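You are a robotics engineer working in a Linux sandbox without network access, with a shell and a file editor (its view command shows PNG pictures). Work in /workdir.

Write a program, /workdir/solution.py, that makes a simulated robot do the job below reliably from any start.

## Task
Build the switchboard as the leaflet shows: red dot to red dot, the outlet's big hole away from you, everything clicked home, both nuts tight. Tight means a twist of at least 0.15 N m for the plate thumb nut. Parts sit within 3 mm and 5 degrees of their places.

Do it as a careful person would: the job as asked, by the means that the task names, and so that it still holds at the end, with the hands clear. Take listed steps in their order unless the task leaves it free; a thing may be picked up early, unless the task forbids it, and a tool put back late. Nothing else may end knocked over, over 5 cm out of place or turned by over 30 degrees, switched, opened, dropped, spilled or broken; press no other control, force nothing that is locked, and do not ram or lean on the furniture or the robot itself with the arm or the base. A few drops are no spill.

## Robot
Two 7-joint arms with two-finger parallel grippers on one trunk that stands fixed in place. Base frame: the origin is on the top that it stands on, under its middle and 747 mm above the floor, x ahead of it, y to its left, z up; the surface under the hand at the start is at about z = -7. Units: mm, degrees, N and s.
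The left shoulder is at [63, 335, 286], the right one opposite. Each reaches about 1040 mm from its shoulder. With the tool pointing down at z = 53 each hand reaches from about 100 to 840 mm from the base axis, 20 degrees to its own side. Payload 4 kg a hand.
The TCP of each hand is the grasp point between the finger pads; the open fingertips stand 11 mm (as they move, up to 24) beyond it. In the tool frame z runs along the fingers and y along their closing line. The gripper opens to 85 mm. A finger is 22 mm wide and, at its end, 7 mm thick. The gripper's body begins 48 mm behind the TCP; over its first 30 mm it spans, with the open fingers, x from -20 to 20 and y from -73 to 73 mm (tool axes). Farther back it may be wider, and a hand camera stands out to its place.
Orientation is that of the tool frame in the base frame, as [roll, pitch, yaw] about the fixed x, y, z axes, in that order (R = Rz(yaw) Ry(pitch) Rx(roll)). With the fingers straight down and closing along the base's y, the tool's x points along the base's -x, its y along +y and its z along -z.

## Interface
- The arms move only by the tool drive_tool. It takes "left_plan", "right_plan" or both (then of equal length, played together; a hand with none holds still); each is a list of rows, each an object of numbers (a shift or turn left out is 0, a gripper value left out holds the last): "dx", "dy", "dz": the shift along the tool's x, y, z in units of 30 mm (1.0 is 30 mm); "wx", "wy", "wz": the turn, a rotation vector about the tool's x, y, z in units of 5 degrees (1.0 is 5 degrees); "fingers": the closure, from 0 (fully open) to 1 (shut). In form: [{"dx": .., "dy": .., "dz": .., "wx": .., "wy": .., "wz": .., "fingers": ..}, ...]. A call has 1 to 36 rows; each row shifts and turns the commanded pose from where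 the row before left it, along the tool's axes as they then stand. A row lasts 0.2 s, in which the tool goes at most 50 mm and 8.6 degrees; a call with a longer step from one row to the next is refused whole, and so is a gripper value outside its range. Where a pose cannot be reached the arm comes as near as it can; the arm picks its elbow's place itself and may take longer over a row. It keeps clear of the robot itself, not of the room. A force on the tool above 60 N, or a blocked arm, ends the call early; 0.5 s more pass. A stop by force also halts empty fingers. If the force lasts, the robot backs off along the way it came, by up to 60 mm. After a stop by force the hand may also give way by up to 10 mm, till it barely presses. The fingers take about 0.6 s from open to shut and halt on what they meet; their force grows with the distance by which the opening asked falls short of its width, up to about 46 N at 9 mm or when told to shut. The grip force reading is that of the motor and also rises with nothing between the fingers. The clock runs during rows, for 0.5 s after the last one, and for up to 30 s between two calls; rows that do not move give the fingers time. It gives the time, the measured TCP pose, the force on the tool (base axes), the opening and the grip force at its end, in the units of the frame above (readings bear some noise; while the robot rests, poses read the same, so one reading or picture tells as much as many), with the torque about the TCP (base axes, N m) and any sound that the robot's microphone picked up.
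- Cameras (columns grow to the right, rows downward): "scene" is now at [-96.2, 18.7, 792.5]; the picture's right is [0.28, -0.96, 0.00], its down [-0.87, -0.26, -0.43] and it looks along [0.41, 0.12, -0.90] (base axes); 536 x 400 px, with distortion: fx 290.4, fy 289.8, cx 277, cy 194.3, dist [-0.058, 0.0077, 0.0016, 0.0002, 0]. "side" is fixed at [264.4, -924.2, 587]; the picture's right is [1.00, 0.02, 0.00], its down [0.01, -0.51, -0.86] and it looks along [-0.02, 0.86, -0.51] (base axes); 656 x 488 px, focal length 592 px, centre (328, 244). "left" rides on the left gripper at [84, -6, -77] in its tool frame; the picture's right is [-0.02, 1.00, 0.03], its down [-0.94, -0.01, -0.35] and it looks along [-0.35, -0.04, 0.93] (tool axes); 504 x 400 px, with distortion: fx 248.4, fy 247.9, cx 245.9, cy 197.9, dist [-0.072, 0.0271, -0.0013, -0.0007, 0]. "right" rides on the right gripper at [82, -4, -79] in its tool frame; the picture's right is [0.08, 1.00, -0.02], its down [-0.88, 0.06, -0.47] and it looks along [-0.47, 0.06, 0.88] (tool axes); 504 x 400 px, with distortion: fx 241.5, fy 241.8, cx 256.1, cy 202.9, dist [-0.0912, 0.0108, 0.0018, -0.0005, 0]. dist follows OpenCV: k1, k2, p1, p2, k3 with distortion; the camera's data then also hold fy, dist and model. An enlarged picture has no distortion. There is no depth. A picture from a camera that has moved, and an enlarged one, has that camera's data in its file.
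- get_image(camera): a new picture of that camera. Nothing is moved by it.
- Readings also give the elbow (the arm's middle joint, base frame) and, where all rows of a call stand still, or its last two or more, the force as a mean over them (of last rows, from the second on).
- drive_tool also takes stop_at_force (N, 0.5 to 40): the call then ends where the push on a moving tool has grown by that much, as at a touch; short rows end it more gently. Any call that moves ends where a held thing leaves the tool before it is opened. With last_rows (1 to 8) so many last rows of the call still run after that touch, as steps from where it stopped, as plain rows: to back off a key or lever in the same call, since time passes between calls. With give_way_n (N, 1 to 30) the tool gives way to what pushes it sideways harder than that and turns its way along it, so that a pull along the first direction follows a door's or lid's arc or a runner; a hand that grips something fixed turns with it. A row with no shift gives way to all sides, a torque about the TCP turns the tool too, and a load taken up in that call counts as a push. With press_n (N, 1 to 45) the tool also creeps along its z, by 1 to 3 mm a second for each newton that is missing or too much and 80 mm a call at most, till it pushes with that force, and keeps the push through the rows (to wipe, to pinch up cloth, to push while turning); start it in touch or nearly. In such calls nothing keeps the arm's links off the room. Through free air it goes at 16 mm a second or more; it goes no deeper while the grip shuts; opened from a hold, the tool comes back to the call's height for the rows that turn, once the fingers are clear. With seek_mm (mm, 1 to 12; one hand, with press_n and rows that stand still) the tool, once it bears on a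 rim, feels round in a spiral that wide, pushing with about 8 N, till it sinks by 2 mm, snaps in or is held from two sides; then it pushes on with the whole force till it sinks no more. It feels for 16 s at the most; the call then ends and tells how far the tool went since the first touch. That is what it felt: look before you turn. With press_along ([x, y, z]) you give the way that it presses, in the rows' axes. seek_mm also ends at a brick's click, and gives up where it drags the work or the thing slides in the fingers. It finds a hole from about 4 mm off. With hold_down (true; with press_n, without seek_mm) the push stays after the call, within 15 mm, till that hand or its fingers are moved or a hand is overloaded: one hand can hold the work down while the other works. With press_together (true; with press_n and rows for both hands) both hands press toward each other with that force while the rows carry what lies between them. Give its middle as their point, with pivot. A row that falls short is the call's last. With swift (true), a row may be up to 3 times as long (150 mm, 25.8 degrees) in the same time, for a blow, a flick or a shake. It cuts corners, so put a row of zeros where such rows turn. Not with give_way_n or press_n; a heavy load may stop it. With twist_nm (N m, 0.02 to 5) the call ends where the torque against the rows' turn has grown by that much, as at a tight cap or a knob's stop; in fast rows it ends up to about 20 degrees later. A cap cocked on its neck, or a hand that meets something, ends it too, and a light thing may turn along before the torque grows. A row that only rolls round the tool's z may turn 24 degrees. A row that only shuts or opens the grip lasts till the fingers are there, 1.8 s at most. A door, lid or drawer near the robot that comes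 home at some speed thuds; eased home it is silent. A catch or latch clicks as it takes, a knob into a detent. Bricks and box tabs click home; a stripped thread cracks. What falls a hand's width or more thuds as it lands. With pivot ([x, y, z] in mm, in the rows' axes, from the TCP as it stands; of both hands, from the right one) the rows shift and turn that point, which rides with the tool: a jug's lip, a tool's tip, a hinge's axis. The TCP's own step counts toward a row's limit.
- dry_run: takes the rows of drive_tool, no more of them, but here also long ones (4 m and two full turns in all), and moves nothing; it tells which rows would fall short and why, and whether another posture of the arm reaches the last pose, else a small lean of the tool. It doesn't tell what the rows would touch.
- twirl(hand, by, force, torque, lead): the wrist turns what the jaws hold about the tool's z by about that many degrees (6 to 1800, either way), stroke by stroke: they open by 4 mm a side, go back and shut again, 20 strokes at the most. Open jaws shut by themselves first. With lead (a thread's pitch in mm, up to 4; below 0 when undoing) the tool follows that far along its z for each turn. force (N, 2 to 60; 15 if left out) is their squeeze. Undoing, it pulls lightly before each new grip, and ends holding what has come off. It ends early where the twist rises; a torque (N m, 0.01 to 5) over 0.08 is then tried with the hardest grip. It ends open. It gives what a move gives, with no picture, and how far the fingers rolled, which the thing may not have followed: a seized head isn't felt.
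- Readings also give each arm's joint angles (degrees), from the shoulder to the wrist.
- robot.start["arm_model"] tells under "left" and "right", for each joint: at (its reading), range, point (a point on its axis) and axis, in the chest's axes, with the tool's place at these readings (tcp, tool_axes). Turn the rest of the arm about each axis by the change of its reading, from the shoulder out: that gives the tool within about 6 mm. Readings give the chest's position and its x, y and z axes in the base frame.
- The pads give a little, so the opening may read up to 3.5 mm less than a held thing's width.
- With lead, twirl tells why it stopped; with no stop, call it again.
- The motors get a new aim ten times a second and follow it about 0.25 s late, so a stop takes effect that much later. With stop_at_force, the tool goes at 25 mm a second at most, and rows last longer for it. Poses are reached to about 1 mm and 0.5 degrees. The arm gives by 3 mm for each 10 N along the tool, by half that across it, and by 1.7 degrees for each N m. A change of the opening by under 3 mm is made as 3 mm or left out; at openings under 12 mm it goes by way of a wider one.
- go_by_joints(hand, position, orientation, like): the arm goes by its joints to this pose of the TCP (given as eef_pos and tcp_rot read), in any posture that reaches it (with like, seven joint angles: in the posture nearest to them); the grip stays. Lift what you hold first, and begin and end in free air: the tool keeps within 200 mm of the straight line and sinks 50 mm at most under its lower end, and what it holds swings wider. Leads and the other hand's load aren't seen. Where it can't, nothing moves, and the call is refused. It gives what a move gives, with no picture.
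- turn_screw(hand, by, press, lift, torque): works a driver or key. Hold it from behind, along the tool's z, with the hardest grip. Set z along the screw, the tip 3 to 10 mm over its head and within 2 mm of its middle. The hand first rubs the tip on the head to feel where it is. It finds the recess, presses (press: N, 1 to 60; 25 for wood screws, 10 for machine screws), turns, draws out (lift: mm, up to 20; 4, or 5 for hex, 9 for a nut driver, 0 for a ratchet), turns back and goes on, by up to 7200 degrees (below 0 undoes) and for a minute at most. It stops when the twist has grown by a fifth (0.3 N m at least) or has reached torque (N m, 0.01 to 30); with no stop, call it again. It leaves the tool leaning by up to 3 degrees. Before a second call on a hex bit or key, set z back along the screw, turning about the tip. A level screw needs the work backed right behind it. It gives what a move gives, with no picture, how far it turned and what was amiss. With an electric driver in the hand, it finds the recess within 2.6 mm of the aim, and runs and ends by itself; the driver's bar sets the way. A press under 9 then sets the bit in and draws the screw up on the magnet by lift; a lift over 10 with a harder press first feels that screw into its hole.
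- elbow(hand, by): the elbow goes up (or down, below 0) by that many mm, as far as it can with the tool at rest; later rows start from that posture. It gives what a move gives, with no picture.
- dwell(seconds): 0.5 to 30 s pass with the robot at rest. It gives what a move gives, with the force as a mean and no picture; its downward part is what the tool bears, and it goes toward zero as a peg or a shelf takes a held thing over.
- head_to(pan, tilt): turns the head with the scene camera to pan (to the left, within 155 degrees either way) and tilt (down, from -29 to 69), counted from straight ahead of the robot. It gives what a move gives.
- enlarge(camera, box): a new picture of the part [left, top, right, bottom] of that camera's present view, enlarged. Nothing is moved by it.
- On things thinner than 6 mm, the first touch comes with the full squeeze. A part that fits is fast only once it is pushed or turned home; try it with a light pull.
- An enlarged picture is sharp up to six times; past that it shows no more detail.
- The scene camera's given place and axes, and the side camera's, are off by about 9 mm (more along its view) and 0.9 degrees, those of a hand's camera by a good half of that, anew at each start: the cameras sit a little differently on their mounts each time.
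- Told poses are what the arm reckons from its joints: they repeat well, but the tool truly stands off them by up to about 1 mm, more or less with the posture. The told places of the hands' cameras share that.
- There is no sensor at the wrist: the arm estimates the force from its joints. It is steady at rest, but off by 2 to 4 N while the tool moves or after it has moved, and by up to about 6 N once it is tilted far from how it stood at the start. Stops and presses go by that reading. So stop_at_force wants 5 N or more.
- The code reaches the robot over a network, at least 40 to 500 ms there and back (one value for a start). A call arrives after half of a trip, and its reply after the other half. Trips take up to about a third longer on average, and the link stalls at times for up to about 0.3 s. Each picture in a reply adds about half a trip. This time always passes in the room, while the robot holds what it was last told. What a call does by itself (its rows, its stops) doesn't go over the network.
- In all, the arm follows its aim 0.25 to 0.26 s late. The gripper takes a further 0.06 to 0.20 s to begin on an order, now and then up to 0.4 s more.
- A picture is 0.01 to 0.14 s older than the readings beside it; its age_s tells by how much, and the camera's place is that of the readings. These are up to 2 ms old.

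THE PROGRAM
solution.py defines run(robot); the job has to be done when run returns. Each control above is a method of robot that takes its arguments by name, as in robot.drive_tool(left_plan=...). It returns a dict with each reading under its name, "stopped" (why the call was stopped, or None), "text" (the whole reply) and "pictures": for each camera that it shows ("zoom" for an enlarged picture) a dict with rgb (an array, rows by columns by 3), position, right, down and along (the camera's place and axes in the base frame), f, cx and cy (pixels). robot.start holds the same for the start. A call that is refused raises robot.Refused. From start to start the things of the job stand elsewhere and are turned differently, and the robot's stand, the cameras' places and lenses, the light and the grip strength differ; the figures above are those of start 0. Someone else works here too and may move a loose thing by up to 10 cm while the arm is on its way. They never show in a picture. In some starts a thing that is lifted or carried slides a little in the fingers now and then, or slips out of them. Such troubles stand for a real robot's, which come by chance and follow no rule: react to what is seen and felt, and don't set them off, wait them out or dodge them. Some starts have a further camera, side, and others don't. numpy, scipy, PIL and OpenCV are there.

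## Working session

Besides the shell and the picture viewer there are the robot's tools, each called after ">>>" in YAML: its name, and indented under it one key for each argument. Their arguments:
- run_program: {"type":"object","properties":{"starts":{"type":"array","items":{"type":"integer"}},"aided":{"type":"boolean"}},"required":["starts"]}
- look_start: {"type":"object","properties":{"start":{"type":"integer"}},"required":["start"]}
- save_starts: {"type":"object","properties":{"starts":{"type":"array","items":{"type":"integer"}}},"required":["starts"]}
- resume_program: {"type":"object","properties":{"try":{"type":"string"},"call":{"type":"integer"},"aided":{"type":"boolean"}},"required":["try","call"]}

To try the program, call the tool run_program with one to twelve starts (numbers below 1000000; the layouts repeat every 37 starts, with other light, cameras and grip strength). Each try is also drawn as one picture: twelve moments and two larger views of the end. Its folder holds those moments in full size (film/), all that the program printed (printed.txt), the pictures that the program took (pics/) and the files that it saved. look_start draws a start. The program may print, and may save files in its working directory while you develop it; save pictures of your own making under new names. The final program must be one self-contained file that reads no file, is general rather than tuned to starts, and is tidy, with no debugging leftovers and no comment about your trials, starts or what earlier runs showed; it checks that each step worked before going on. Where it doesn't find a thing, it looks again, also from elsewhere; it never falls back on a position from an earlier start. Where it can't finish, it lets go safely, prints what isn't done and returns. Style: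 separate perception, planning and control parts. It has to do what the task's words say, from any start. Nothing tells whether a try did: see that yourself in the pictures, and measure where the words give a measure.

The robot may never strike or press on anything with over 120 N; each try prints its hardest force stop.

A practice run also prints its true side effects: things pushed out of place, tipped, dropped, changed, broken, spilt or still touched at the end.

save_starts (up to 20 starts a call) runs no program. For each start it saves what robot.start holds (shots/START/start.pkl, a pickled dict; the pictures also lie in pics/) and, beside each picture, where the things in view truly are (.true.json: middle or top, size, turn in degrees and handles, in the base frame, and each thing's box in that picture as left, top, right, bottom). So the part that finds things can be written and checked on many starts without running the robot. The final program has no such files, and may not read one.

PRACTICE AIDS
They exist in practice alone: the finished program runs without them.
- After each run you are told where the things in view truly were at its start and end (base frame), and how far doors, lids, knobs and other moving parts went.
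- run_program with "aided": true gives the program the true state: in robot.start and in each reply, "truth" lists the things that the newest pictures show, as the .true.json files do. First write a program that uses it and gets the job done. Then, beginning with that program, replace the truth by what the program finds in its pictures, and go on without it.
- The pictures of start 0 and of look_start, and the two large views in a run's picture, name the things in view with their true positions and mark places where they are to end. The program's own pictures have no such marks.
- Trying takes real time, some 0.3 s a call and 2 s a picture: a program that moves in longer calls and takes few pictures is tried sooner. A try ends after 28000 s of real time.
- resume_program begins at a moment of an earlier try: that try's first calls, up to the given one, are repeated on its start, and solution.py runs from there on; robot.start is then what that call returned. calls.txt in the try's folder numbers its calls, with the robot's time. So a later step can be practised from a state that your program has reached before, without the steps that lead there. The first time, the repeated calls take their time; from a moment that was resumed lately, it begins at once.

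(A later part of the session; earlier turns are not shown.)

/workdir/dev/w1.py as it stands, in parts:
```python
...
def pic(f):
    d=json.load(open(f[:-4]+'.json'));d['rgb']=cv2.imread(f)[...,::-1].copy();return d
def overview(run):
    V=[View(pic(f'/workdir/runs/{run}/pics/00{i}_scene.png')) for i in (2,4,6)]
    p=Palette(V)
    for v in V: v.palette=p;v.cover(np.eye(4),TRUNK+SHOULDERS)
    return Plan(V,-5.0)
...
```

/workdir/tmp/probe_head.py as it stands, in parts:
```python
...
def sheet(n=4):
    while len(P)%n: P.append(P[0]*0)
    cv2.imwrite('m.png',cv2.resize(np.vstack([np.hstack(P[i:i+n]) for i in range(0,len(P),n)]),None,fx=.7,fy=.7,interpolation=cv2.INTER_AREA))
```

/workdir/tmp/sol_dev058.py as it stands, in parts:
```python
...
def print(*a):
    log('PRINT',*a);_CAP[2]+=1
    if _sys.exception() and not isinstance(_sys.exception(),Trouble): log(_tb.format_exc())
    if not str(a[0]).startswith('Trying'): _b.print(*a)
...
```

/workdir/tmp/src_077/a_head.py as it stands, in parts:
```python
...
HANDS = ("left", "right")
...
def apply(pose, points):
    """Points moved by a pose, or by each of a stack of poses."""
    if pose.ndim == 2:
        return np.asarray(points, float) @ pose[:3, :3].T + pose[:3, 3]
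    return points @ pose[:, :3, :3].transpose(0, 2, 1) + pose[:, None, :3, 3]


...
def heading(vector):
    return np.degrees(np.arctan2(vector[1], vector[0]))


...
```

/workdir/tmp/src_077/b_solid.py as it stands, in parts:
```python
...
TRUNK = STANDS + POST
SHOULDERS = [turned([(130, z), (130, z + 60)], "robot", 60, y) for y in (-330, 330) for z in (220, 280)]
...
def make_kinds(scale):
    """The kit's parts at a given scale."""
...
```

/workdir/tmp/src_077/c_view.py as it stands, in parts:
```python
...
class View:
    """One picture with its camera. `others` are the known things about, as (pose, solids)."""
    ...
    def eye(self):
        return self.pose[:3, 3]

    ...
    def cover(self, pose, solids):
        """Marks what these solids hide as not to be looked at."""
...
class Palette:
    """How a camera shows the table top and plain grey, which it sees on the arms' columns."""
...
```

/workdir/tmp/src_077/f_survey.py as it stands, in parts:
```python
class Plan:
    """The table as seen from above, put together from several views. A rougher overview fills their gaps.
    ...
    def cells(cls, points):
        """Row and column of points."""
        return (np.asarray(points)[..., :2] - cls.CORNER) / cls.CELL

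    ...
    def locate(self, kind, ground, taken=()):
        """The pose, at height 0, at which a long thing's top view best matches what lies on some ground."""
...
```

```bash
cd /workdir && cp solution.py tmp/final_077.py && ls runs/077_start71 runs/077_start71/pics | head -150 && cat src/d_calib.py
```

```text
runs/077_start71:
calls.txt
film
film.png
pics
printed.txt
solution.py

runs/077_start71/pics:
000_left.json
000_left.png
000_right.json
000_right.png
000_scene.json
000_scene.png
000_side.json
000_side.png
002_scene.json
002_scene.png
004_scene.json
004_scene.png
006_scene.json
006_scene.png
007_left.json
007_left.png
008_right.json
008_right.png
022_zoom.json
022_zoom.png
024_zoom.json
024_zoom.png
026_zoom.json
026_zoom.png
029_zoom.json
029_zoom.png
031_zoom.json
031_zoom.png
033_zoom.json
033_zoom.png
036_zoom.json
036_zoom.png
038_zoom.json
038_zoom.png
040_zoom.json
040_zoom.png
044_zoom.json
044_zoom.png
046_zoom.json
046_zoom.png
049_zoom.json
049_zoom.png
051_zoom.json
051_zoom.png
053_zoom.json
053_zoom.png
056_zoom.json
056_zoom.png
058_zoom.json
058_zoom.png
060_zoom.json
060_zoom.png
063_zoom.json
063_zoom.png
072_zoom.json
072_zoom.png
076_zoom.json
076_zoom.png
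081_zoom.json
081_zoom.png
085_zoom.json
085_zoom.png
089_zoom.json
089_zoom.png
094_zoom.json
094_zoom.png
098_zoom.json
098_zoom.png
103_zoom.json
103_zoom.png
106_zoom.json
106_zoom.png
110_zoom.json
110_zoom.png
113_zoom.json
113_zoom.png
116_zoom.json
116_zoom.png
126_zoom.json
126_zoom.png
131_zoom.json
131_zoom.png
137_zoom.json
137_zoom.png
140_zoom.json
140_zoom.png
145_zoom.json
145_zoom.png
148_zoom.json
148_zoom.png
151_zoom.json
151_zoom.png
155_zoom.json
155_zoom.png
158_zoom.json
158_zoom.png
161_zoom.json
161_zoom.png
165_zoom.json
165_zoom.png
168_zoom.json
168_zoom.png
178_zoom.json
178_zoom.png
181_zoom.json
181_zoom.png
185_zoom.json
185_zoom.png
189_zoom.json
189_zoom.png
192_zoom.json
192_zoom.png
205_zoom.json
205_zoom.png
208_zoom.json
208_zoom.png
211_zoom.json
211_zoom.png
214_zoom.json
214_zoom.png
218_zoom.json
218_zoom.png
228_zoom.json
228_zoom.png
231_zoom.json
231_zoom.png
235_zoom.json
235_zoom.png
239_zoom.json
239_zoom.png
242_zoom.json
242_zoom.png
245_zoom.json
245_zoom.png
248_zoom.json
248_zoom.png
256_zoom.json
256_zoom.png
259_zoom.json
259_zoom.png
264_zoom.json


def match_patch(image, patch, near, reach):
    """Sub-pixel corner (row, column) of a patch in an image, and how well it matches."""
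    low = np.maximum(np.rint(near).astype(int) - reach, 0)
    window = image[low[0]:low[0] + patch.shape[0] + 2 * reach, low[1]:low[1] + patch.shape[1] + 2 * reach]
    if np.any(np.array(window.shape) < np.array(patch.shape) + 2):
        return near, 0.0
    score = cv2.matchTemplate(window, patch, cv2.TM_CCOEFF_NORMED)
    row, col = np.add(np.unravel_index(score[1:-1, 1:-1].argmax(), score[1:-1, 1:-1].shape), 1)
    offset = [peak_offset(*score[row - 1:row + 2, col]), peak_offset(*score[row, col - 1:col + 2])]
    return low + [row, col] + offset, score[row, col]


def peak_offset(before, peak, after):
    return np.clip(0.5 * (before - after) / np.minimum(before - 2 * peak + after, -1e-9), -0.5, 0.5)


def track_lettering(views, label):
    """Pixels of the same bits of the label's lettering in each view (NaN where not seen)."""
    step, side = 0.25, 48
    grid = level_grid(label, (-85, 85), (-55, 55), step)
    inks = []
    for view in views:
        pixels = view.project(grid)
        plan = view.sample(view.rgb.astype(np.float32).mean(axis=2), pixels)
        ink = cv2.morphologyEx(plan, cv2.MORPH_BLACKHAT, np.ones((13, 13), np.uint8))
        ink -= cv2.morphologyEx(ink, cv2.MORPH_OPEN, np.ones((45, 1), np.uint8))
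        inks.append(cv2.GaussianBlur(ink * view.shows(pixels, 3), (0, 0), 1.2))
    inked = cv2.boxFilter(inks[0], -1, (side, 8 * side))[len(grid) // 2]
    start = np.array([len(grid) // 2 - 4 * side, np.argmax(inked[side:-side]) + side // 2])
    strip = inks[0][start[0]:start[0] + 8 * side, start[1]:start[1] + side]
    tracks = np.full((len(views), 8, 2), np.nan)
    for i, (view, ink) in enumerate(zip(views, inks)):
        found, _ = match_patch(ink, strip, start, 80)
        for k in range(8):
            corner, score = match_patch(ink, strip[k * side:(k + 1) * side], found + [k * side, 0], 10)
            if score > 0.8:
                middle = grid[0, 0] + label[:3, :2] @ (corner + (side - 1) / 2) * step
                tracks[i, k] = view.project(middle)
    return tracks


class Calibration:
    """How an arm's camera mount and the zeros of its joints differ from what is told."""

    SPREAD = np.array([5.0] * 3 + [0.5] * 3 + [0.1] * 7)

    def __init__(self, model, values=np.zeros(13)):
        self.model, self.zeros = model, values[6:13]
        self.mount = shift(*values[:3]) @ turn(*values[3:6])

    def bias(self, postures):
        """The moves that take the tool from its told poses to its true ones."""
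        return self.model.forward(postures + self.zeros) @ inverse(self.model.forward(postures))

    def correct(self, views):
        for view, bias in zip(views, self.bias(np.array([view.joints for view in views]))):
            view.pose = bias @ view.told @ self.mount


def calibrate(models, views, label):
    """Calibrations of the arms from each one's views of the label, the label's height and the remaining error."""
    def calibrations(values):
        found = [Calibration(model, own) for model, own in zip(models, values[:-1].reshape(len(models), -1))]
        for calibration, own in zip(found, views):
            calibration.correct(own)
        return found

    def scatter(values):
        calibrations(values)
        points = np.array([view.on_level(track, values[-1]) for view, track in zip(every_view, tracks)])
        middle = np.nansum(points, axis=0) / np.maximum(seen.sum(axis=0), 1)[:, None]
        return np.nan_to_num(points - middle)[..., :2]

    every_view, spread = sum(views, []), np.tile(Calibration.SPREAD, len(models))
    values = np.append(0 * spread, label[2, 3])
    for _ in range(2):
        calibrations(values)
        tracks = track_lettering(every_view, shift(z=values[-1] - label[2, 3]) @ label)
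        seen = np.isfinite(tracks[..., 0])
        values = least_squares(lambda v: np.append(scatter(v), 0.35 * v[:-1] / spread), values,
                               loss="soft_l1", f_scale=0.4, x_scale=[*spread, 5]).x
    enough = all(np.sum(own.sum(axis=1) >= 3) >= 9 for own in np.split(seen, len(models)))
    return calibrations(values), values[-1], np.percentile(norm(scatter(values))[seen], 85) if enough else np.inf
```

```bash
cd /workdir && grep -n -i "stop" runs/077_start200/calls.txt | grep -v "stop_at_force" | cut -c1-300 | head -20; head -5 runs/077_start200/calls.txt | cut -c1-400
```

```text
1 1.4 s head_to
2 1.4 s get_image
3 3.2 s head_to
4 3.3 s get_image
5 4.8 s head_to
```

```bash
cd /workdir && cat dev/v.py; python - <<'E'
import cv2, glob, numpy as np
fs = sorted(glob.glob('runs/077_start71/pics/*_zoom.png'))
ims=[]
for f in fs:
    im=cv2.imread(f); im=cv2.resize(im,(200,160)); cv2.putText(im,f.split('/')[-1][:3],(3,14),0,0.5,(0,0,255),1); ims.append(im)
while len(ims)%9: ims.append(ims[0]*0)
cv2.imwrite('tmp/m.png',np.vstack([np.hstack(ims[i:i+9]) for i in range(0,len(ims),9)]))
E
```

```text
import sys,cv2,numpy as np
from data import sheet
run=sys.argv[1];cols=int(sys.argv[2]);sc=float(sys.argv[3]);ims=[]
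for i in sys.argv[4:]:
    im=cv2.imread(f'/workdir/runs/{run}/v{int(i):04d}.png')
    if im is not None: cv2.putText(im,i,(5,20),0,0.7,(0,255,255),2);ims.append(im)
sheet(ims,cols,scale=sc)
```

View /workdir/tmp/m.png

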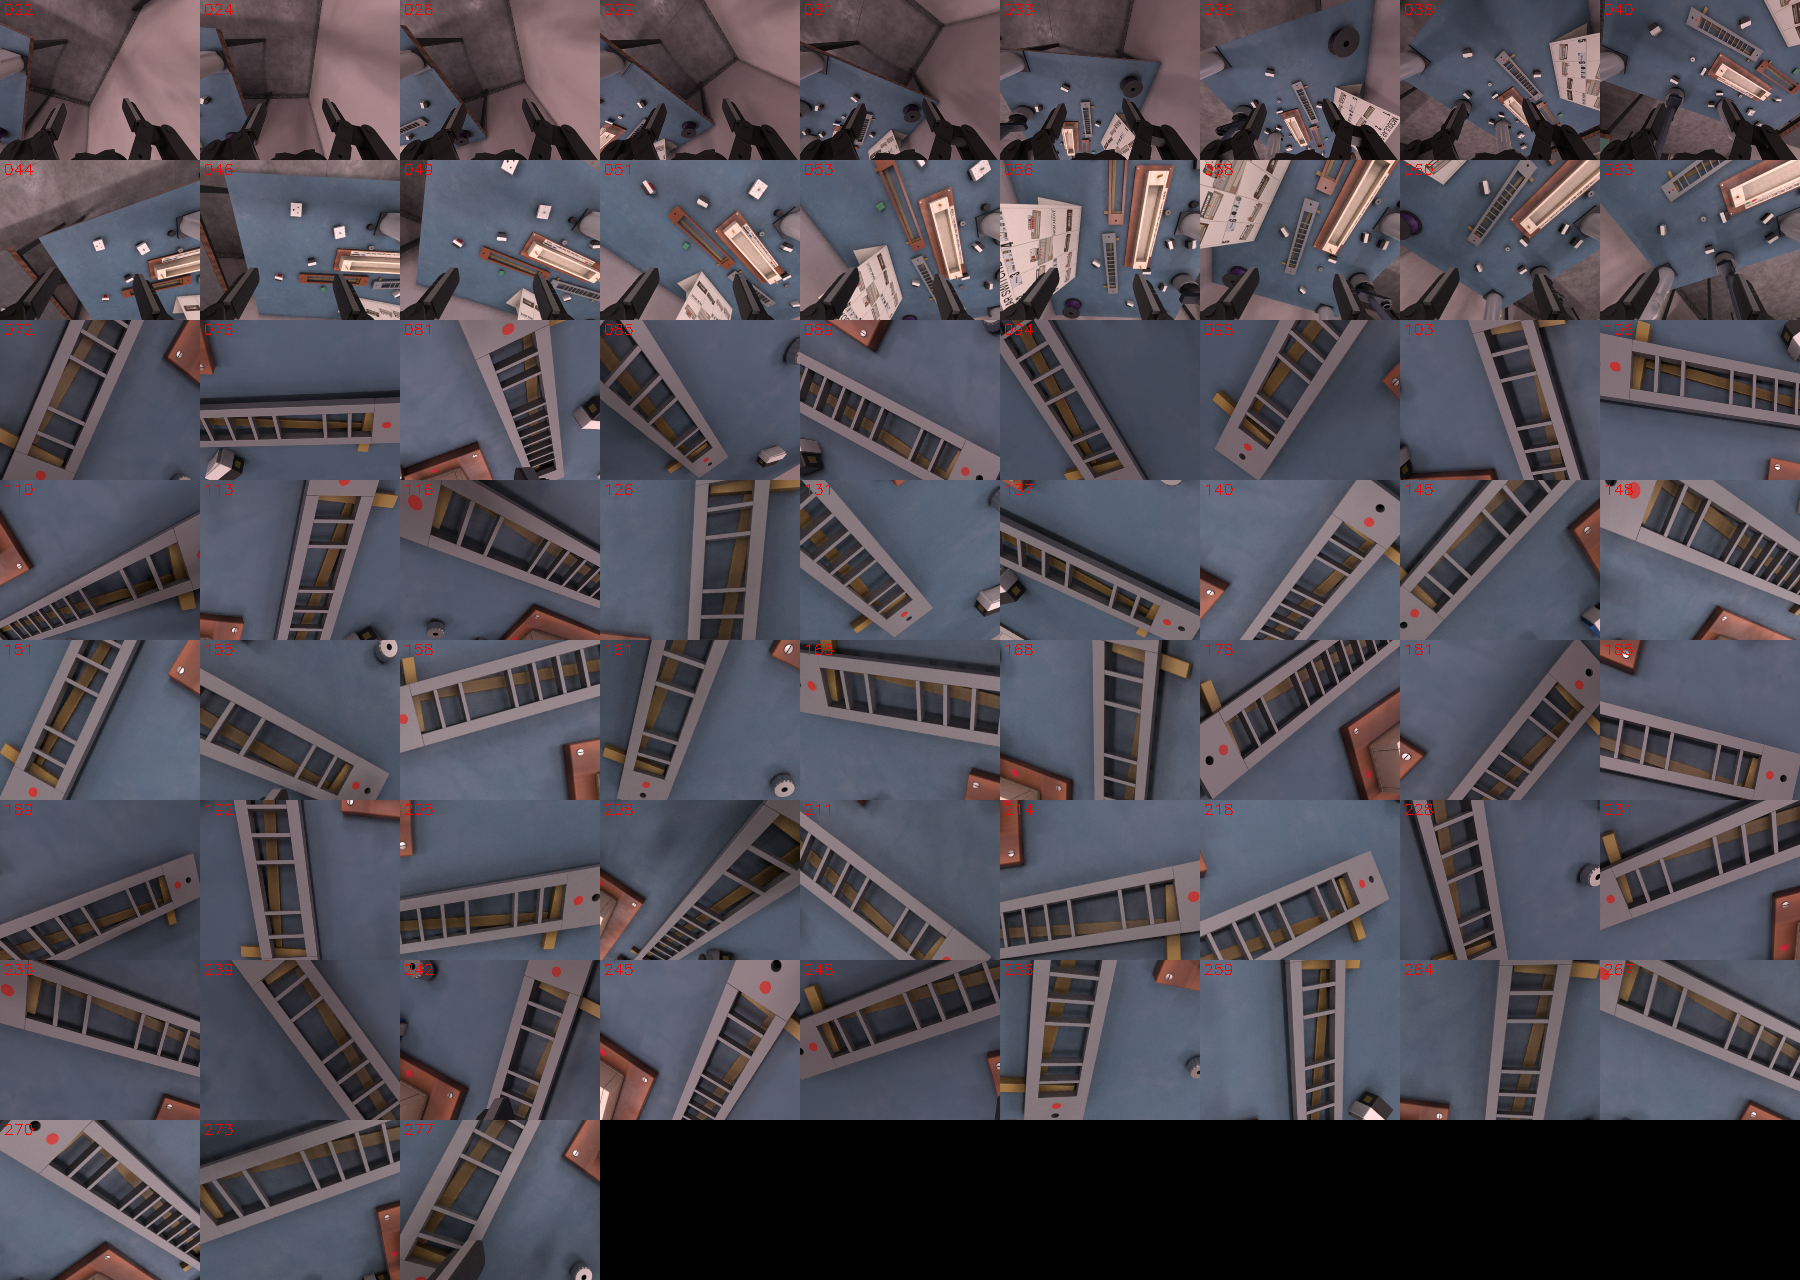

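```bash
cd /workdir && cat src/f_survey.py && cat src/h_scene.py
```

```text
class Plan:
    """The table as seen from above, put together from several views. A rougher overview fills their gaps.

    `wall` is a pose on the table's far edge, with its x pointing into the wall behind it.
    """

    CELL = 2.0
    CORNER = np.float32([-300, -1150])
    SHAPE = (680, 1150)
    BANDS = [np.s_[row:row + 40] for row in range(0, 680, 40)]

    def __init__(self, views, level, overview=None):
        self.level, self.wall = level, overview.wall if overview else np.eye(4)
        shares = self.blend(views, self.points(level + 12), lambda view: [view.colours.table, view.colours.wood, 1])
        self.table, self.wood, self.other = shares[0], shares[1], shares[2] - shares[0] - shares[1]
        self.bare = self._bare(views)
        if overview:
            self.bare |= self.grown(overview.bare, -30)
        self.top = self.footprint(self.points()[largest_piece(self.bare)][::7])
        if not overview:
            box = self.locate(make_kinds(1.04)["box"], self.top)
            self.wall = straight_side(self.points()[self.bare & self.top][::5], heading(box[:3, 1]), 35)

    @classmethod
    def cells(cls, points):
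        """Row and column of points."""
        return (np.asarray(points)[..., :2] - cls.CORNER) / cls.CELL

    @classmethod
    def at(cls, layer, points):
        """What a layer holds under points."""
        cells = np.clip(cls.cells(points) + 0.5, 0, np.subtract(cls.SHAPE, 1)).astype(int)
        return layer[cells[..., 0], cells[..., 1]]

    @classmethod
    def points(cls, z=0.0):
        x, y = np.indices(cls.SHAPE, np.float32) * cls.CELL + cls.CORNER[:, None, None]
        return np.dstack([x, y, np.full_like(x, z)])

    @classmethod
    def footprint(cls, points):
        mask = np.zeros(cls.SHAPE, np.uint8)
        fill_hull(mask, cls.cells(points)[:, ::-1], 1)
        return mask > 0

    @classmethod
    def depth_in(cls, mask):
        """How many mm each cell lies inside a mask."""
        return cv2.distanceTransform(mask.astype(np.uint8), cv2.DIST_L2, 5) * cls.CELL

    @classmethod
    def grown(cls, mask, by):
        """A mask grown by so many mm, or shrunk if that is below 0."""
        return cls.depth_in(~mask) <= by if by > 0 else cls.depth_in(mask) > -by

    @classmethod
    def blend(cls, views, points, layers_of):
        """What layers of the views show at these points, trusting steep views most; 0 where unseen."""
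        sums = None
        for view in views:
            clear = view.clear.astype(np.float32)
            image = np.dstack([layer * clear for layer in layers_of(view)] + [clear])
            sums = np.zeros((*cls.SHAPE, image.shape[2]), np.float32) if sums is None else sums
            for rows in cls.BANDS:
                pixels = view.project(points[rows])
                weight = view.shows(pixels, 1) * unit(view.eye - points[rows])[..., 2] ** 8
                sums[rows] += view.sample(image, pixels) * weight[..., None]
            view.forget()
        *totals, trust = cv2.split(sums)
        return [np.where(trust > 0.02, total / (trust + 1e-9), 0) for total in totals]

    def _bare(self, views):
        """Where any view shows the bare table."""
        points = self.points(self.level)
        seen = np.zeros(self.SHAPE, bool)
        for view in views:
            table = ndimage.binary_erosion(view.colours.table > 0.7, np.ones((2, 2)))
            for rows in self.BANDS:
                pixels, steep = view.project(points[rows]), unit(view.eye - points[rows])[..., 2] > 0.45
                seen[rows] |= view.pick(table, pixels) & view.shows(pixels, 1) & steep
            view.forget()
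        return self.grown(self.grown(seen, -4), 4)

    def locate(self, kind, ground, taken=()):
        """The pose, at height 0, at which a long thing's top view best matches what lies on some ground."""
        free = ground.copy()
        for part in taken:
            free &= ~self.footprint(part.corners)
        layers = [cv2.pyrDown(layer * free) for layer in (self.table, self.wood, self.other)]
        half = int(kind.size[0] / self.CELL / 4) + 8
        best = (-np.inf, None)
        for yaw in heading(self.wall[:3, 0]) + np.arange(-195.0, 15.0, 1.5):
            drawing = np.zeros((4 * half + 1,) * 2, np.uint8)
            for solid in kind.solids:
                cells = apply(turn(z=yaw), solid.corners)[:, 1::-1] / self.CELL + 2 * half
                fill_hull(drawing, cells, 1 if solid.colour == "wood" else 2)
            solid, around = drawing > 0, self.grown(drawing > 0, 14) & (drawing == 0)
            patterns = [around / around.sum(), (drawing == 1) / solid.sum(), (drawing == 2) / solid.sum()]
            score = sum(cv2.filter2D(layer, -1, 4 * cv2.pyrDown(pattern), borderType=cv2.BORDER_CONSTANT)
                        for layer, pattern in zip(layers, patterns)) - 1
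            if score.max() > best[0]:
                cell = np.unravel_index(score.argmax(), score.shape)
                best = (score.max(), shift(*(self.CORNER + 2 * self.CELL * np.array(cell))) @ turn(z=yaw))
        return best[1]

    def furniture(self, known):
        """Heights of what isn't of the kit: rests, leaflet, clutter, the wall and the robot's stands."""
        explained = ~self.grown(self.top, -15)
        for corners in [part.corners for part in known] + [solid.corners for solid in TRUNK]:
            explained |= self.footprint(corners)
        explained = self.grown(explained, 5)
        to_wall, beyond = depth_from(self.wall, self.points()), self.depth_in(~self.top)
        heights = np.where(to_wall < 20, 2000, np.clip(2 * (beyond - 100), 0, 250)).astype(np.float32)
        heights[(self.wood > 0.4) & ~explained] = 11
        ahead = (self.points()[..., 0] > 200) | (to_wall < 230)
        bulky = self.grown(self.grown(~self.bare & ~explained & ahead, -30), 45) & ~self.bare
        pieces, count = ndimage.label(bulky & ~explained)
        for piece in range(1, count + 1):
            heights = np.maximum(heights, self._bulk_heights(self.points()[pieces == piece]))
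        return stand_on(heights + np.float32(self.level), np.eye(4), STANDS)

    def _bulk_heights(self, points):
        """A wide thing is taken to slope up from its front edge, like the leaflet; a small one is a lump."""
        area = self.grown(self.footprint(points), 6)
        if np.ptp(points @ self.wall[:3, 1]) < 250:
            return area * np.float32(100 if len(points) > 700 else 0)
        front = straight_side(points[::3], heading(-self.wall[:3, 0]), 45)
        return (area * np.clip(1.6 * (depth_from(front, self.points()) + 10), 0, 280)).astype(np.float32)


def depth_from(side, points):
    """How far points lie on the inner side of a straight side."""
    return (side[:3, 3] - points) @ side[:3, 0]


def straight_side(points, bearing, spread):
    """The longest straight side of a patch that faces about so, as a pose on it whose x points out of the patch."""
    sides = turns(np.outer(bearing + np.arange(-spread, spread, 0.5), UP))
    reach, along = points @ sides[:, :3, 0].T, points @ sides[:, :3, 1].T
    outmost = np.percentile(reach, 99.7, axis=0)
    on_side = reach > outmost - 10
    best = np.argmax(on_side.sum(axis=0) * along.std(axis=0, where=on_side))
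    return sides[best] @ shift(outmost[best])


def largest_piece(mask):
    pieces, _ = ndimage.label(mask)
    return pieces == np.argmax(np.bincount(pieces.ravel())[1:]) + 1


def stand_on(heights, pose, solids):
    """Raises a plan of heights to the tops of these solids."""
    for solid in solids:
        corners = apply(pose, solid.corners)
        cells = Plan.cells(corners)
        low = np.maximum(cells.min(axis=0).astype(int), 0)
        high = np.maximum(cells.max(axis=0).astype(int) + 2, 0)
        patch = heights[low[0]:high[0], low[1]:high[1]]
        if patch.size:
            tops = np.full(patch.shape, -np.inf, np.float32)
            fill_hull(tops, (cells - low)[:, ::-1], float(corners[:, 2].max()))
            np.maximum(patch, tops, out=patch)
    return heights


def red_dot_first(views, part):
    """A long part's pose, turned so that its red dot is where the views show it, or else where they can't."""
    dot = next(solid for solid in part.kind.solids if solid.colour == "red").corners.mean(axis=0)
    ring = np.array([turn(z=angle)[:3, 0] for angle in range(0, 360, 30)])

    def redness(pose):
        facing, steps = [view for view in views if angle_between(view.eye - apply(pose, dot), pose[:3, 2]) < 76], []
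        for view in facing:
            pixels = view.project(apply(pose, dot + np.array([2.0, 7.0])[:, None, None] * ring))
            if view.shows(pixels, 1).all():
                inner, outer = np.median(view.sample(view.colours.green + view.colours.blue / 2, pixels), axis=1)
                steps.append(outer - inner)
        return np.percentile(steps, 75) if steps else 0.1 if facing else 0.04

    faces = part.pose, part.pose @ shift(*2 * part.kind.middle) @ turn(x=180)
    return max((face @ turn(z=angle) for face in faces for angle in (0, 180)), key=redness)


class Scene:
    """What is known of the table and of the things on it.

    `parts` lists neither what a hand holds nor what is `lost`. `free` is where parts may be laid down.
    """

    def __init__(self, plan, kinds, box_pose):
        self.level, self.top, self.kinds = plan.level, plan.top, kinds
        self.box = Part(kinds["box"], box_pose, fitted=True)
        self.parts, self.lost, self.false_places = [self.box], [], []
        self.furnish(plan)

    def furnish(self, plan, guesses=()):
        self.furniture = plan.furniture([*self.parts, *guesses])
        self.free = Plan.grown(self.top, -40)
        for part in self.parts:
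            self.free &= ~Plan.footprint(part.corners)

    @property
    def tall(self):
        """Where the furniture is higher than a rest."""
        return self.furniture > self.level + 13

    def named(self, name):
        return [part for part in self.parts if part.kind.name == name]

    def loose(self, name):
        return [part for part in self.named(name) if not part.fitted]

    def surplus(self, name):
        """How many more parts of a kind are known than the kit has."""
        return len(self.named(name)) - sum(step.name == name for step in STEPS)

    @property
    def small_kinds(self):
        """The kinds of the small parts that are still to be fitted."""
        return [kind for name, kind in self.kinds.items()
                if not kind.long and len(self.loose(name)) > self.surplus(name)]

    def missing(self, long):
        return [kind for name, kind in self.kinds.items() if kind.long == long and self.surplus(name) < 0]

    def note(self, sighting):
        """Adds the part of a sighting if that is to be believed, and tells whether it is."""
        log('note', sighting.kind.name, apply(sighting.pose, sighting.kind.middle), round(angle_between(sighting.pose[:3, 2], UP)), f'm {sighting.match:.2f} s {sighting.support:.2f}', check(sighting))
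        part = Part(sighting.kind, sighting.pose)
        believed = (sighting.likely and Plan.at(self.furniture, part.middle) < part.middle[2] + 100
                    and not any(other.fitted and part.overlap(other) > 0.05 for other in self.parts))
        self.parts += [part] * int(believed)
        return believed

    def reconsider(self, name):
        """Takes a module of which there is one too many, and whose face isn't up, for a missing one of its size."""
        kind = self.kinds[name]
        doubtful = [part for part in self.parts if not part.fitted and self.surplus(part.kind.name) > 0
                    and np.array_equal(part.kind.grip_size, kind.grip_size) and part.pose[2, 2] < 0.9]
        for part in doubtful[:1]:
            part.kind = kind

    def lose(self, part):
        self.parts = [other for other in self.parts if other is not part]
        self.lost = [other for other in self.lost if other is not part] + [part]

    def heights(self, without=None):
        heights = self.furniture.copy()
        for part in self.parts:
            if part is not without:
                stand_on(heights, part.pose, part.kind.solids)
        return heights

    def supports(self):
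        """The heights at which a small part would come to lie. It doesn't pass through the grid's windows."""
        heights = cv2.medianBlur(self.heights(), 5)
        for grid in self.named("grid"):
            stand_on(heights, grid.pose, [Solid(grid.kind.corners, "grey")])
        return heights

    def dress(self, views, *without):
        """Tells the views which known things they may show."""
        for view in views:
            view.others = [(part.pose, part.kind.solids) for part in self.parts if part not in without]
        return views

    def seat(self, step):
        """The pose of a step's part when it is fitted."""
        base = self.named(step.base)[0]
        return base.pose @ shift(step.x * base.kind.scale, 0, step.z * base.kind.scale)

    def part_in(self, step):
        """The part that is nearest to a step's seat, among those of its kind."""
        return min(self.named(step.name), key=lambda part: gap(part.pose, self.seat(step))[0])

    def align(self, views, base):
        """Corrects the pose of the box, or of the grid with all that is clicked into it, from some views.

        Edges across the row lie close together, so the fit is begun from several places along it.
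        """
        base = self.named(base)[0]
        clicked = [step.name for step in STEPS if step.clicks and step.base == base.kind.name]
        group = [base] + [part for part in self.parts if part.fitted and part.kind.name in clicked]
        solids = [solid.moved(inverse(base.pose) @ part.pose) for part in group for solid in part.kind.solids]
        self.dress(views, *group)
        fit = max((Fit(views, solids, start, (1.5, 1.5, 0.3, 0, 0, 0.4), (2.0, 1.0, 0.6), start)
                   for start in [base.pose, *(self.box.pose @ shift(x) for x in (-1.2, 0, 1.2))]),
                  key=lambda fit: fit.support - 0.02 * gap(fit.pose, self.box.pose)[0] ** 2)
        log('align', base.kind.name, (inverse(base.pose) @ fit.pose)[:3, 3], round(turn_of(inverse(base.pose) @ fit.pose)[2], 2), round(fit.support, 2), fit.count)
        if fit.support > 0.5:
            change = fit.pose @ inverse(base.pose)
            for part in self.parts if base is self.box else group:
                part.pose = change @ part.pose if part.fitted else part.pose
        return fit.support > 0.5

    def forget_moved(self, views):
        """Drops the loose parts that the views show to be no longer at their places."""
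        for part in [part for part in self.parts if not part.fitted]:
            showing = [view for view in views if view.shows(view.project(part.corners), 2).mean() > 0.7
                       and angle_between(view.eye - part.middle, UP) < 50]
            if showing:
                view = min(showing, key=lambda view: norm(view.eye - part.middle))
                score, area = Evidence(*self.dress([view], part)).score(part.kind, part.pose)
                log('still', part.kind.name, round(score / max(area, 1), 2))
                if area > 200 and score < 0.25 * area:
                    self.lose(part)

    def odd_places(self, views):
        """Points of the table, or of things on it, where the views show something like a missing small part."""
        kinds, points = self.missing(long=False), Plan.points()
        points[..., 2] = self.supports()
        odd = Plan.blend(self.dress(views), points + 12 * UP, lambda view: [Evidence(view).oddness(kinds)])[0]
        trunk = Plan.grown(stand_on(np.full(Plan.SHAPE, -9, np.float32), np.eye(4), STANDS) > 0, 8)
        odd = cv2.GaussianBlur(odd * (Plan.grown(self.top, -10) & ~self.tall & ~trunk), (0, 0), 6 / Plan.CELL)
        odd *= np.interp(Plan.depth_in(self.top & ~(self.tall & ~trunk)), (0, 70), (0.45, 1))
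        for place in self.false_places:
            odd[norm(points[..., :2] - place[:2]) < 30] *= 0.4
        places = []
        while odd.max() > 0.13 and len(places) < 24:
            cell = np.unravel_index(odd.argmax(), odd.shape)
            distance = norm(points[..., :2] - points[cell][:2])
            weights = np.maximum(odd - 0.4 * odd[cell], 0)[distance < 26]
            places.append(np.append(np.average(points[distance < 26], 0, weights)[:2], points[cell][2]))
            log('odd', places[-1], round(float(odd[cell]), 2))
            odd *= ramp(norm(points[..., :2] - places[-1][:2]), 28, 48)
        return places


def rough_scene(plan):
    """A scene with the box alone, taken a little larger than usual, where a plan shows it."""
    kinds = make_kinds(1.04)
    pose = plan.locate(kinds["box"], plan.top)
    return Scene(plan, kinds, shift(z=plan.level + BOARD_HEIGHT + BOX_HEIGHT) @ pose)
```

```bash
cd /workdir && cat src/c_view.py && cat dev/w1.py && cat dev/data.py && cat mk.sh tmp/x_cap.py
```

```text
# =============================================================================
# Perception
# =============================================================================

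def fill_hull(image, pixels, value):
    corners = np.rint(np.clip(pixels, -9999, 9999) * 16).astype(np.int32)
    cv2.fillConvexPoly(image, cv2.convexHull(corners), value, shift=4)


class View:
    """One picture with its camera. `others` are the known things about, as (pose, solids)."""

    def __init__(self, picture, joints=None, palette=None):
        self.rgb, self.joints, self.palette = picture["rgb"], joints, palette
        self.told = shift(*picture["position"])
        axes = np.array([picture["right"], picture["down"], picture["along"]]).T
        self.told[:3, :3] = Rotation.from_matrix(axes).as_matrix()
        self.pose = self.told
        self.focal = np.array([picture["f"], picture.get("fy", picture["f"])], float)
        self.centre = np.array([picture["cx"], picture["cy"]], float) - 0.5
        self.dist = picture.get("dist")
        self.size = np.array(self.rgb.shape[1::-1])
        self.clear = np.ones(self.rgb.shape[:2], bool)
        self.others = []

    @property
    def eye(self):
        return self.pose[:3, 3]

    def colours(self):
        return Colours(self)

    def opponent(self):
        """The picture as brightness and two colour differences."""
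        smooth = cv2.GaussianBlur(self.rgb.astype(np.float32), (0, 0), 1.0)
        return cv2.transform(smooth, np.array([[1 / 3] * 3, [-1.2, 0, 1.2], [-0.6, 1.2, -0.6]]))

    def forget(self):
        """Frees the memory of the colours, which can be worked out again."""
        vars(self).pop("colours", None)

    def depth(self, points):
        return (np.asarray(points, float) - self.eye) @ self.pose[:3, 2]

    def project(self, points):
        local = (np.asarray(points, float) - self.eye) @ self.pose[:3, :3]
        flat = local[..., :2] / np.maximum(local[..., 2:], 1.0)
        if self.dist is not None:
            r2 = np.minimum(np.sum(flat ** 2, axis=-1, keepdims=True), 2.5)
            flat = flat * (1 + self.dist[0] * r2 + self.dist[1] * r2 ** 2)
        return flat * self.focal + self.centre

    def rays(self, pixels):
        flat = (np.asarray(pixels, float) - self.centre) / self.focal
        return unit(np.concatenate([flat, np.ones_like(flat[..., :1])], -1) @ self.pose[:3, :3].T)

    def on_level(self, pixels, z):
        """The points at height z that these pixels show."""
        rays = self.rays(pixels)
        return self.eye + rays * ((z - self.eye[2]) / np.minimum(rays[..., 2:], -1e-3))

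    def cover(self, pose, solids):
        """Marks what these solids hide as not to be looked at."""
        covered = np.zeros(self.clear.shape, np.uint8)
        for solid in solids:
            corners = apply(pose, solid.corners)
            if self.depth(corners).min() > 5:
                fill_hull(covered, self.project(corners), 1)
        self.clear &= covered == 0

    def shows(self, pixels, border=0.0):
        """Which pixels lie in the picture and aren't covered by the robot."""
        inside = np.all((pixels >= border) & (pixels <= self.size - 1 - border), axis=-1)
        return inside & self.pick(self.clear, pixels)

    def pick(self, image, pixels):
        index = np.clip(np.rint(pixels), 0, self.size - 1).astype(int)
        return image[index[..., 1], index[..., 0]]

    @staticmethod
    def sample(image, pixels):
        """Interpolates an image at a 2-D array of pixels."""
        pixels = np.clip(pixels, -9999, 9999).astype(np.float32)
        return cv2.remap(image, pixels[..., 0], pixels[..., 1], cv2.INTER_LINEAR,
                         borderMode=cv2.BORDER_REPLICATE)


def level_grid(pose, x_range, y_range, step):
    """Points of a pose's x-y plane, as an array of rows along x by columns along y."""
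    x, y = np.meshgrid(np.arange(*x_range, step), np.arange(*y_range, step), indexing="ij")
    return apply(pose, np.stack([x, y, np.zeros_like(x)], -1))


def tint(rgb):
    """Brightness, blueness and greenness of a picture, all logarithmic."""
    return cv2.transform(np.log(rgb.astype(np.float32) + 4), np.array([[1 / 3] * 3, [-1, 0, 1], [-0.5, 1, -0.5]]))


def ramp(values, zero, one):
    return np.clip((values - zero) / (one - zero), 0, 1)


class Palette:
    """How a camera shows the table top and plain grey, which it sees on the arms' columns."""

    def __init__(self, views):
        def tints(points):
            return np.vstack([view.pick(tint(cv2.blur(view.rgb, (3, 3))), pixels[view.shows(pixels, 2)])
                              for view in views for pixels in [view.project(points)]])

        columns = list(itertools.product((45, 60, 75), (-345, -330, -315, 315, 330, 345), range(50, 200, 10)))
        self.grey = np.median(tints(columns), axis=0) * np.float32([0, 1, 1])
        top = tints(level_grid(np.eye(4), (0, 450), (-450, 450), 8).reshape(-1, 3)) - self.grey
        self.table = np.median(top[top[:, 1] > np.percentile(top[:, 1], 70) / 2], axis=0)


class Colours:
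    """What the pixels of a view look like; `table` and `wood` are shares from 0 to 1."""

    def __init__(self, view):
        smooth = cv2.GaussianBlur(view.rgb.astype(np.float32), (0, 0), 1.0)
        level, self.blue, self.green = cv2.split(tint(smooth) - view.palette.grey)
        usual_level, table_blue, table_green = view.palette.table
        hue = ramp(self.blue, 0.4 * table_blue, 0.65 * table_blue) * ramp(np.abs(self.green - table_green), 0.14, 0.08)
        sure = (hue > 0.99) & view.clear
        self.light = level - (np.median(level[sure]) if sure.sum() > 2000 else usual_level)
        self.table = hue * ramp(self.light, -1.5, -1.1) * ramp(self.blue, table_blue + 0.3, table_blue + 0.15)
        self.wood = ramp(self.blue, -0.15, -0.3) * ramp(np.abs(self.green + 0.03), 0.3, 0.2)
from data import *
import json,glob
def pic(f):
    d=json.load(open(f[:-4]+'.json'));d['rgb']=cv2.imread(f)[...,::-1].copy();return d
def overview(run):
    V=[View(pic(f'/workdir/runs/{run}/pics/00{i}_scene.png')) for i in (2,4,6)]
    p=Palette(V)
    for v in V: v.palette=p;v.cover(np.eye(4),TRUNK+SHOULDERS)
    return Plan(V,-5.0)
if __name__=='__main__':
    st=pickle.load(open(glob.glob('/workdir/runs/069_start58/start.pkl')[0],'rb'))
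    for run in sys.argv[1:]:
        P=overview(run);w=P.wall
        print(run,'wall',heading(w[:3,0]),norm(w[:3,3]))
        box=P.locate(make_kinds(1.04)['box'],P.top);print(' box',box[:3,3],heading(box[:3,0]),depth_from(w,box[:3,3]))
        for h,sd in zip(HANDS,(1,-1)):
            a=types.SimpleNamespace(side=sd,model=ArmModel(st['arm_model'][h],shift(*st['chest position']),w))
            wb=widest_bearing(a);print(' ',h,'widest',wb,'column to wall',depth_from(w,a.model.shoulder))
            for b in (min(20,min(wb,90)-15),min(wb,90)):
                p=sweep_pose(a,b);q,s=a.model.postures(p[None]);print('   ',b,p[:3,3],depth_from(w,p[:3,3]),q,s)
        im=np.dstack([P.bare*255,P.top*100,(np.abs(depth_from(w,P.points()))<3)*255]).astype(np.uint8)
        cv2.imwrite('/workdir/tmp/m.png',im[::-1,::-1])
import sys,pickle,time; sys.path.insert(0,'/workdir/tmp'); sys.path.insert(0,'/workdir/dev')
from lib import *
np.set_printoptions(precision=2,suppress=True,linewidth=200)
def load(run):
    L={}
    for l in pickle.load(open(f'/workdir/runs/{run}/log.pkl','rb')):
        if l['name']:
            l['pic']['rgb']=cv2.imread(f"/workdir/runs/{run}/my_{l['name']}.png")[...,::-1].copy(); L[l['name']]=l
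    return L
def draw(o,pose,scale=1.0):
    im=o.view.rgb[...,::-1].copy()
    for p,f,w in zip(o.pixels(pose,scale),o.found,o.weight):
        cv2.circle(im,tuple(np.rint(p*16).astype(int)),16,(0,255,0) if norm(p-f)<1.5 and w>0.15 else (0,0,255),-1,cv2.LINE_AA,4)
    return im
def sheet(ims,cols,out='/workdir/tmp/m.png',scale=1.0):
    h=max(i.shape[0] for i in ims);w=max(i.shape[1] for i in ims)
    M=np.zeros((h*((len(ims)+cols-1)//cols),w*cols,3),np.uint8)
    for k,i in enumerate(ims): M[k//cols*h:k//cols*h+i.shape[0],k%cols*w:k%cols*w+i.shape[1]]=i
    cv2.imwrite(out,cv2.resize(M,None,fx=scale,fy=scale,interpolation=cv2.INTER_AREA))
def measure(views,build,dims,pose,reaches=(3,2,1.5,1,0.8,0.6),scale=1.0,view_sigma=0.3):
    """multi view fit of pose, dims and small per-view camera shifts"""
    names=list(dims);d0=np.array([dims[n] for n in names],float)
    x=np.concatenate([np.zeros(6),d0,np.zeros(3*len(views))]);base=[v.pose.copy() for v in views];n=len(names)
    def unpack(x):
        for i,v in enumerate(views): v.pose=shift(*x[6+n+3*i:9+n+3*i])@base[i]
        return pose@shift(*x[:3])@turn(*x[3:6]),[s.scaled(scale) for s in build(**dict(zip(names,x[6:6+n])))]
    for reach in reaches:
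        P,S=unpack(x);O=[Outline(v,P,S) for v in views]
        for o in O:o.search(P,reach)
        def res(x):
            P,S=unpack(x);out=[];off=np.cumsum([0]+[len(s.core) for s in S]);C=np.vstack([s.core for s in S])
            for o in O:
                i,a,b=o.rows[:,6:9].astype(int).T;t=o.rows[:,9:]
                o.rows[:,:3]=C[off[i]+a]*(1-t)+C[off[i]+b]*t
                e=o.errors(P);c=reach/4
                out.append(np.sqrt(o.weight)*e/np.sqrt(1+(e/c)**2))
            return np.concatenate(out+[(x[6:6+n]-d0)*0.05,x[6+n:]*0.3/view_sigma])
        x=least_squares(res,x,max_nfev=12).x;res(x)
    P,S=unpack(x)
    return P,dict(zip(names,x[6:6+n].round(2).tolist())),O,x[6+n:].reshape(-1,3)
def views(run,pick=lambda r:True):
    out=[];f=open(f'/workdir/runs/{run}/views.pkl','rb')
    while True:
        try: r=pickle.load(f)
        except EOFError: break
        if not pick(r): continue
        r['pic']['rgb']=cv2.imread(f"/workdir/runs/{run}/v{r['id']:04d}.png")[...,::-1].copy()
        v=View(r['pic'],r.get('joints'));v.pose=r['pose'] if 'pose' in r else v.told@r['correction'];v.cover(r['tool'],finger_shape(round(r['width']),3.0));v.rec=r;v.id=r['id'];out.append(v)
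    return out
def with_palette(V,n=10):
    for h in HANDS:
        W=[v for v in V if v.rec['arm']==h];p=Palette(W[:n])
        for v in W: v.palette=p
    for v in V: v.cover(np.eye(4),TRUNK+SHOULDERS)
    return V
import types
def rviews(run,ids):
    """views of a full run with their scene"""
    V=views(run,(lambda r:r['id'] in ids) if not callable(ids) else ids)
    for v in V:
        r=v.rec;v.palette=r['palette'] and types.SimpleNamespace(**r['palette']);v.clear[:]=True;v.cover(r['tool'],finger_shape(round(r['width']),1.0 if r['load'] else 3.0));v.cover(np.eye(4),TRUNK+SHOULDERS)
        if r['scale']:
            v.K=kinds_at(r['scale']);v.parts=[Part(v.K[n],p,f) for n,p,f in r['parts']];v.others=[(p.pose,p.kind.solids) for p in v.parts]
    return V
kinds_at=functools.cache(make_kinds)
def show(v,kind,pose):
    o=Outline(v,pose,kind.solids);o.search(pose,0.8);return draw(o,pose)
def state(run,call):
    """crew with scene and arms as at the last saved state up to a call"""
    import glob
    f=[g for g in sorted(glob.glob(f'/workdir/runs/{run}/s[0-9]*.pkl')) if int(g[-8:-4])<=call][-1];S=pickle.load(open(f,'rb'));st=pickle.load(open(f'/workdir/runs/{run}/start.pkl','rb'));M=np.load(f'/workdir/runs/{run}/maps.npz')
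    import os;wf=f'/workdir/runs/{run}/wall.npy';wall=np.load(wf) if os.path.exists(wf) else shift(850)
    sc=Scene.__new__(Scene);sc.level=S['level'];sc.kinds=kinds_at(S['scale']);sc.furniture,sc.top,sc.free=M['furniture'],M['top'],M['free']
    sc.parts=[Part(sc.kinds[n],p,f) for n,p,f in S['parts']];sc.lost=[Part(sc.kinds[n],p,f) for n,p,f in S['lost']];sc.box=sc.parts[0];sc.false_places=[];arms=[]
    for h,sd in zip(HANDS,(1,-1)):
        d=S['arms'][h];a=types.SimpleNamespace(name=h,side=sd,model=ArmModel(st['arm_model'][h],shift(*st['chest position']),wall),joints=d['joints'],aim=d['aim'],pose=d['aim'],width=85,load=None,palette=types.SimpleNamespace(**d['palette']))
        a.lens=types.SimpleNamespace(pose=d['lens'],eye=d['lens'][:3,3]);arms.append(a)
    c=Crew.__new__(Crew);c.arms=arms;c.scene=sc;c.working=next((a for a in arms if a.name==S['working']),None);return c
def heightmap(sc,out='/workdir/tmp/m.png',marks=()):
    h=sc.heights()-sc.level;im=cv2.applyColorMap((np.sqrt(h.clip(0,300)/300)*255).astype(np.uint8),cv2.COLORMAP_JET);im[~sc.top]//=2
    for m in marks: cv2.circle(im,tuple(Plan.cells(m).astype(int)[::-1].tolist()),4,(255,255,255),1)
    cv2.imwrite(out,im[::-1,::-1][100:620,150:1000])
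#!/bin/bash
# offline library and development solution
cd /workdir
( cat src/[a-z]_*.py; echo; echo "def log(*a): print('   ',*a)"; echo "def check(s): return ''" ) > tmp/lib.py
cat src/[a-z]_*.py dev/rec.py "$@" > solution.py
python -m pyflakes solution.py 2>/dev/null | grep -v "^solution.py:.*_" ; python -m py_compile solution.py
_CAP[1]=14
_tla=truer_look_alike
def truer_look_alike(view,part,kinds):
    r=_tla(view,part,kinds)
    if r: log('TRUER',view.id,part.kind.name,r[0].name,turn_of(inverse(part.pose)@r[1]),round(part.pose[2,2],2))
    return r
```

```bash
cd /workdir && export OMP_NUM_THREADS=1 && ./mk.sh tmp/x_cap.py && sed -n '/def photograph/,/^$/p' src/p_arm.py && cat runs/077_start71/pics/022_zoom.json | head -c 900; echo; cat > dev/b1.py <<'E'
from w1 import *
def sweeps(run):
    """the first sweep views of an unaided run"""
    fs=sorted(glob.glob(f'/workdir/runs/{run}/pics/0[0-9][0-9]_zoom.png'))
    lens={h:pic(f'/workdir/runs/{run}/pics/000_{h}.png') for h in HANDS}
    P=[pic(f) for f in fs]; P=[p for p in P if p['f']<1.1*P[0]['f']+60]
    out=[[],[]];f0=P[0]['f']
    for p in P: out[int(abs(p['f']-f0)>1e-3)].append(View(p))
    for h,V in zip(HANDS,out):
        dark=np.max([cv2.blur(v.rgb.max(axis=2),(3,3)) for v in V],axis=0)<60
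        dark=cv2.dilate(dark.astype(np.uint8),np.ones((13,13)))>0
        for v in V: v.clear&=~dark
        pal=Palette(V)
        for v in V: v.palette=pal;v.cover(np.eye(4),TRUNK+SHOULDERS)
    return out
if __name__=='__main__':
    run=sys.argv[1]
    O=overview(run);S=sweeps(run);print([len(s) for s in S],[vars(s[0].palette) for s in S])
    P=Plan(S[0]+S[1],O.level,O);k=make_kinds(1.04)['box'];ims=[]
    for Q in (O,P):
        b=Q.locate(k,Q.top);print(b[:3,3],heading(b[:3,0]))
        im=(np.dstack([Q.table,Q.other,Q.wood]).clip(0,1)*255).astype(np.uint8);im[~Q.top]//=2
        cv2.polylines(im,[cv2.convexHull(Plan.cells(apply(b,k.corners))[:,::-1].astype(np.int32))],True,(255,255,255))
        ims.append(im[::-1,::-1][200:650,250:1100])
    sheet(ims,2)
E
cd dev && python b1.py 077_start71
```

```text
    def photograph(self, point=None, span=None):
        """An undistorted view: all that the camera sees, or span mm about a point."""
        size = self.lens.size
        middle = half = size / 2
        if point is not None:
            local = apply(self.lens.pose @ inverse(self.pose @ self.lens.pose @ self.calibration.mount), point)
            half = half * np.clip(span * self.lens.focal[0] / self.lens.depth(local) / size[1], 1 / 6, 1)
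            middle = np.clip(self.lens.project(local), half, size - half)
        box = np.rint([*(middle - half), *(middle + half)]).astype(int).tolist()
        picture = self.link.call("enlarge", camera=self.name, box=box)["pictures"]["zoom"]
        view = View(picture, self.joints, self.palette)
        self.calibration.correct([view])
        view.cover(self.pose, finger_shape(round(self.width), 1.0 if self.load else 3.0))
        if self.palette:
            view.cover(np.eye(4), TRUNK + SHOULDERS)
        return view

{"position": [-178.7, 644.3, 410.4], "right": [-0.386, 0.9192, 0.0785], "down": [0.8329, 0.3106, 0.4579], "along": [0.3966, 0.2421, -0.8855], "f": 201.9, "cx": 253.3, "cy": 197.8, "age_s": 0.025}
[9, 9] [{'grey': array([ 0.  , -0.13, -0.1 ], dtype=float32), 'table': array([4.51, 0.35, 0.04], dtype=float32)}, {'grey': array([ 0.  , -0.08, -0.08], dtype=float32), 'table': array([4.52, 0.33, 0.05], dtype=float32)}]
[ 452. -110.    0.] -89.5
[ 264. -334.    0.] -91.0
```

View /workdir/tmp/m.png

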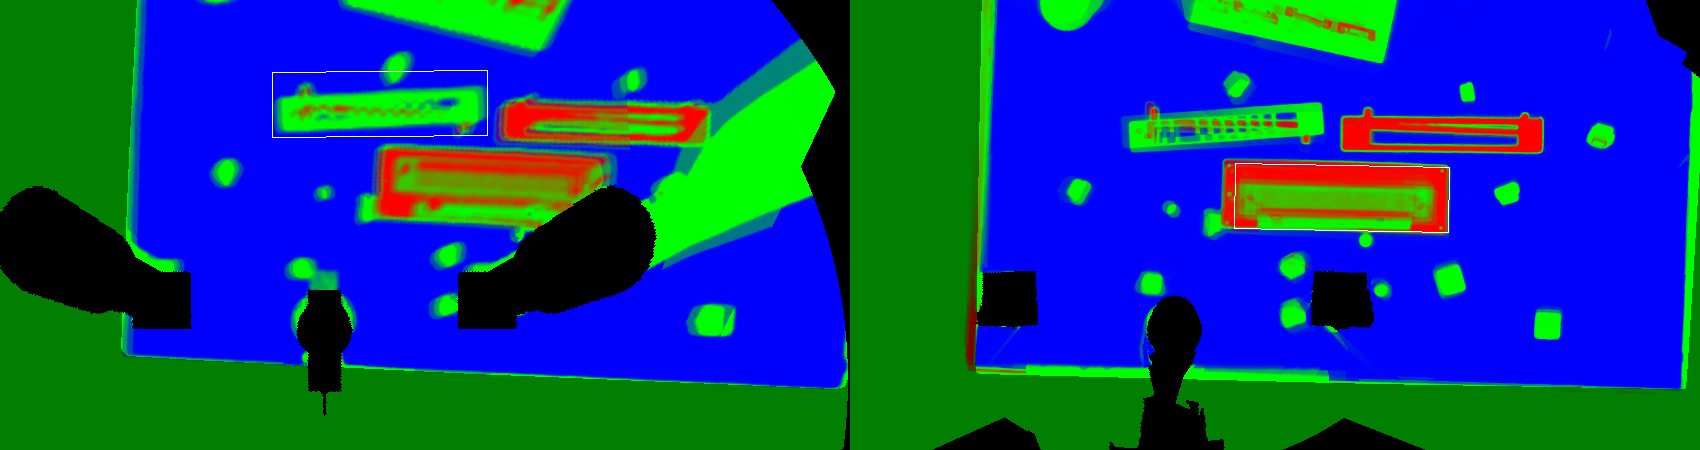

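>>> save_starts:
  starts: [71]

```text
shots/71: start.pkl, pics/000_scene.true.json, pics/000_right.true.json, pics/000_left.true.json, pics/000_side.true.json
```

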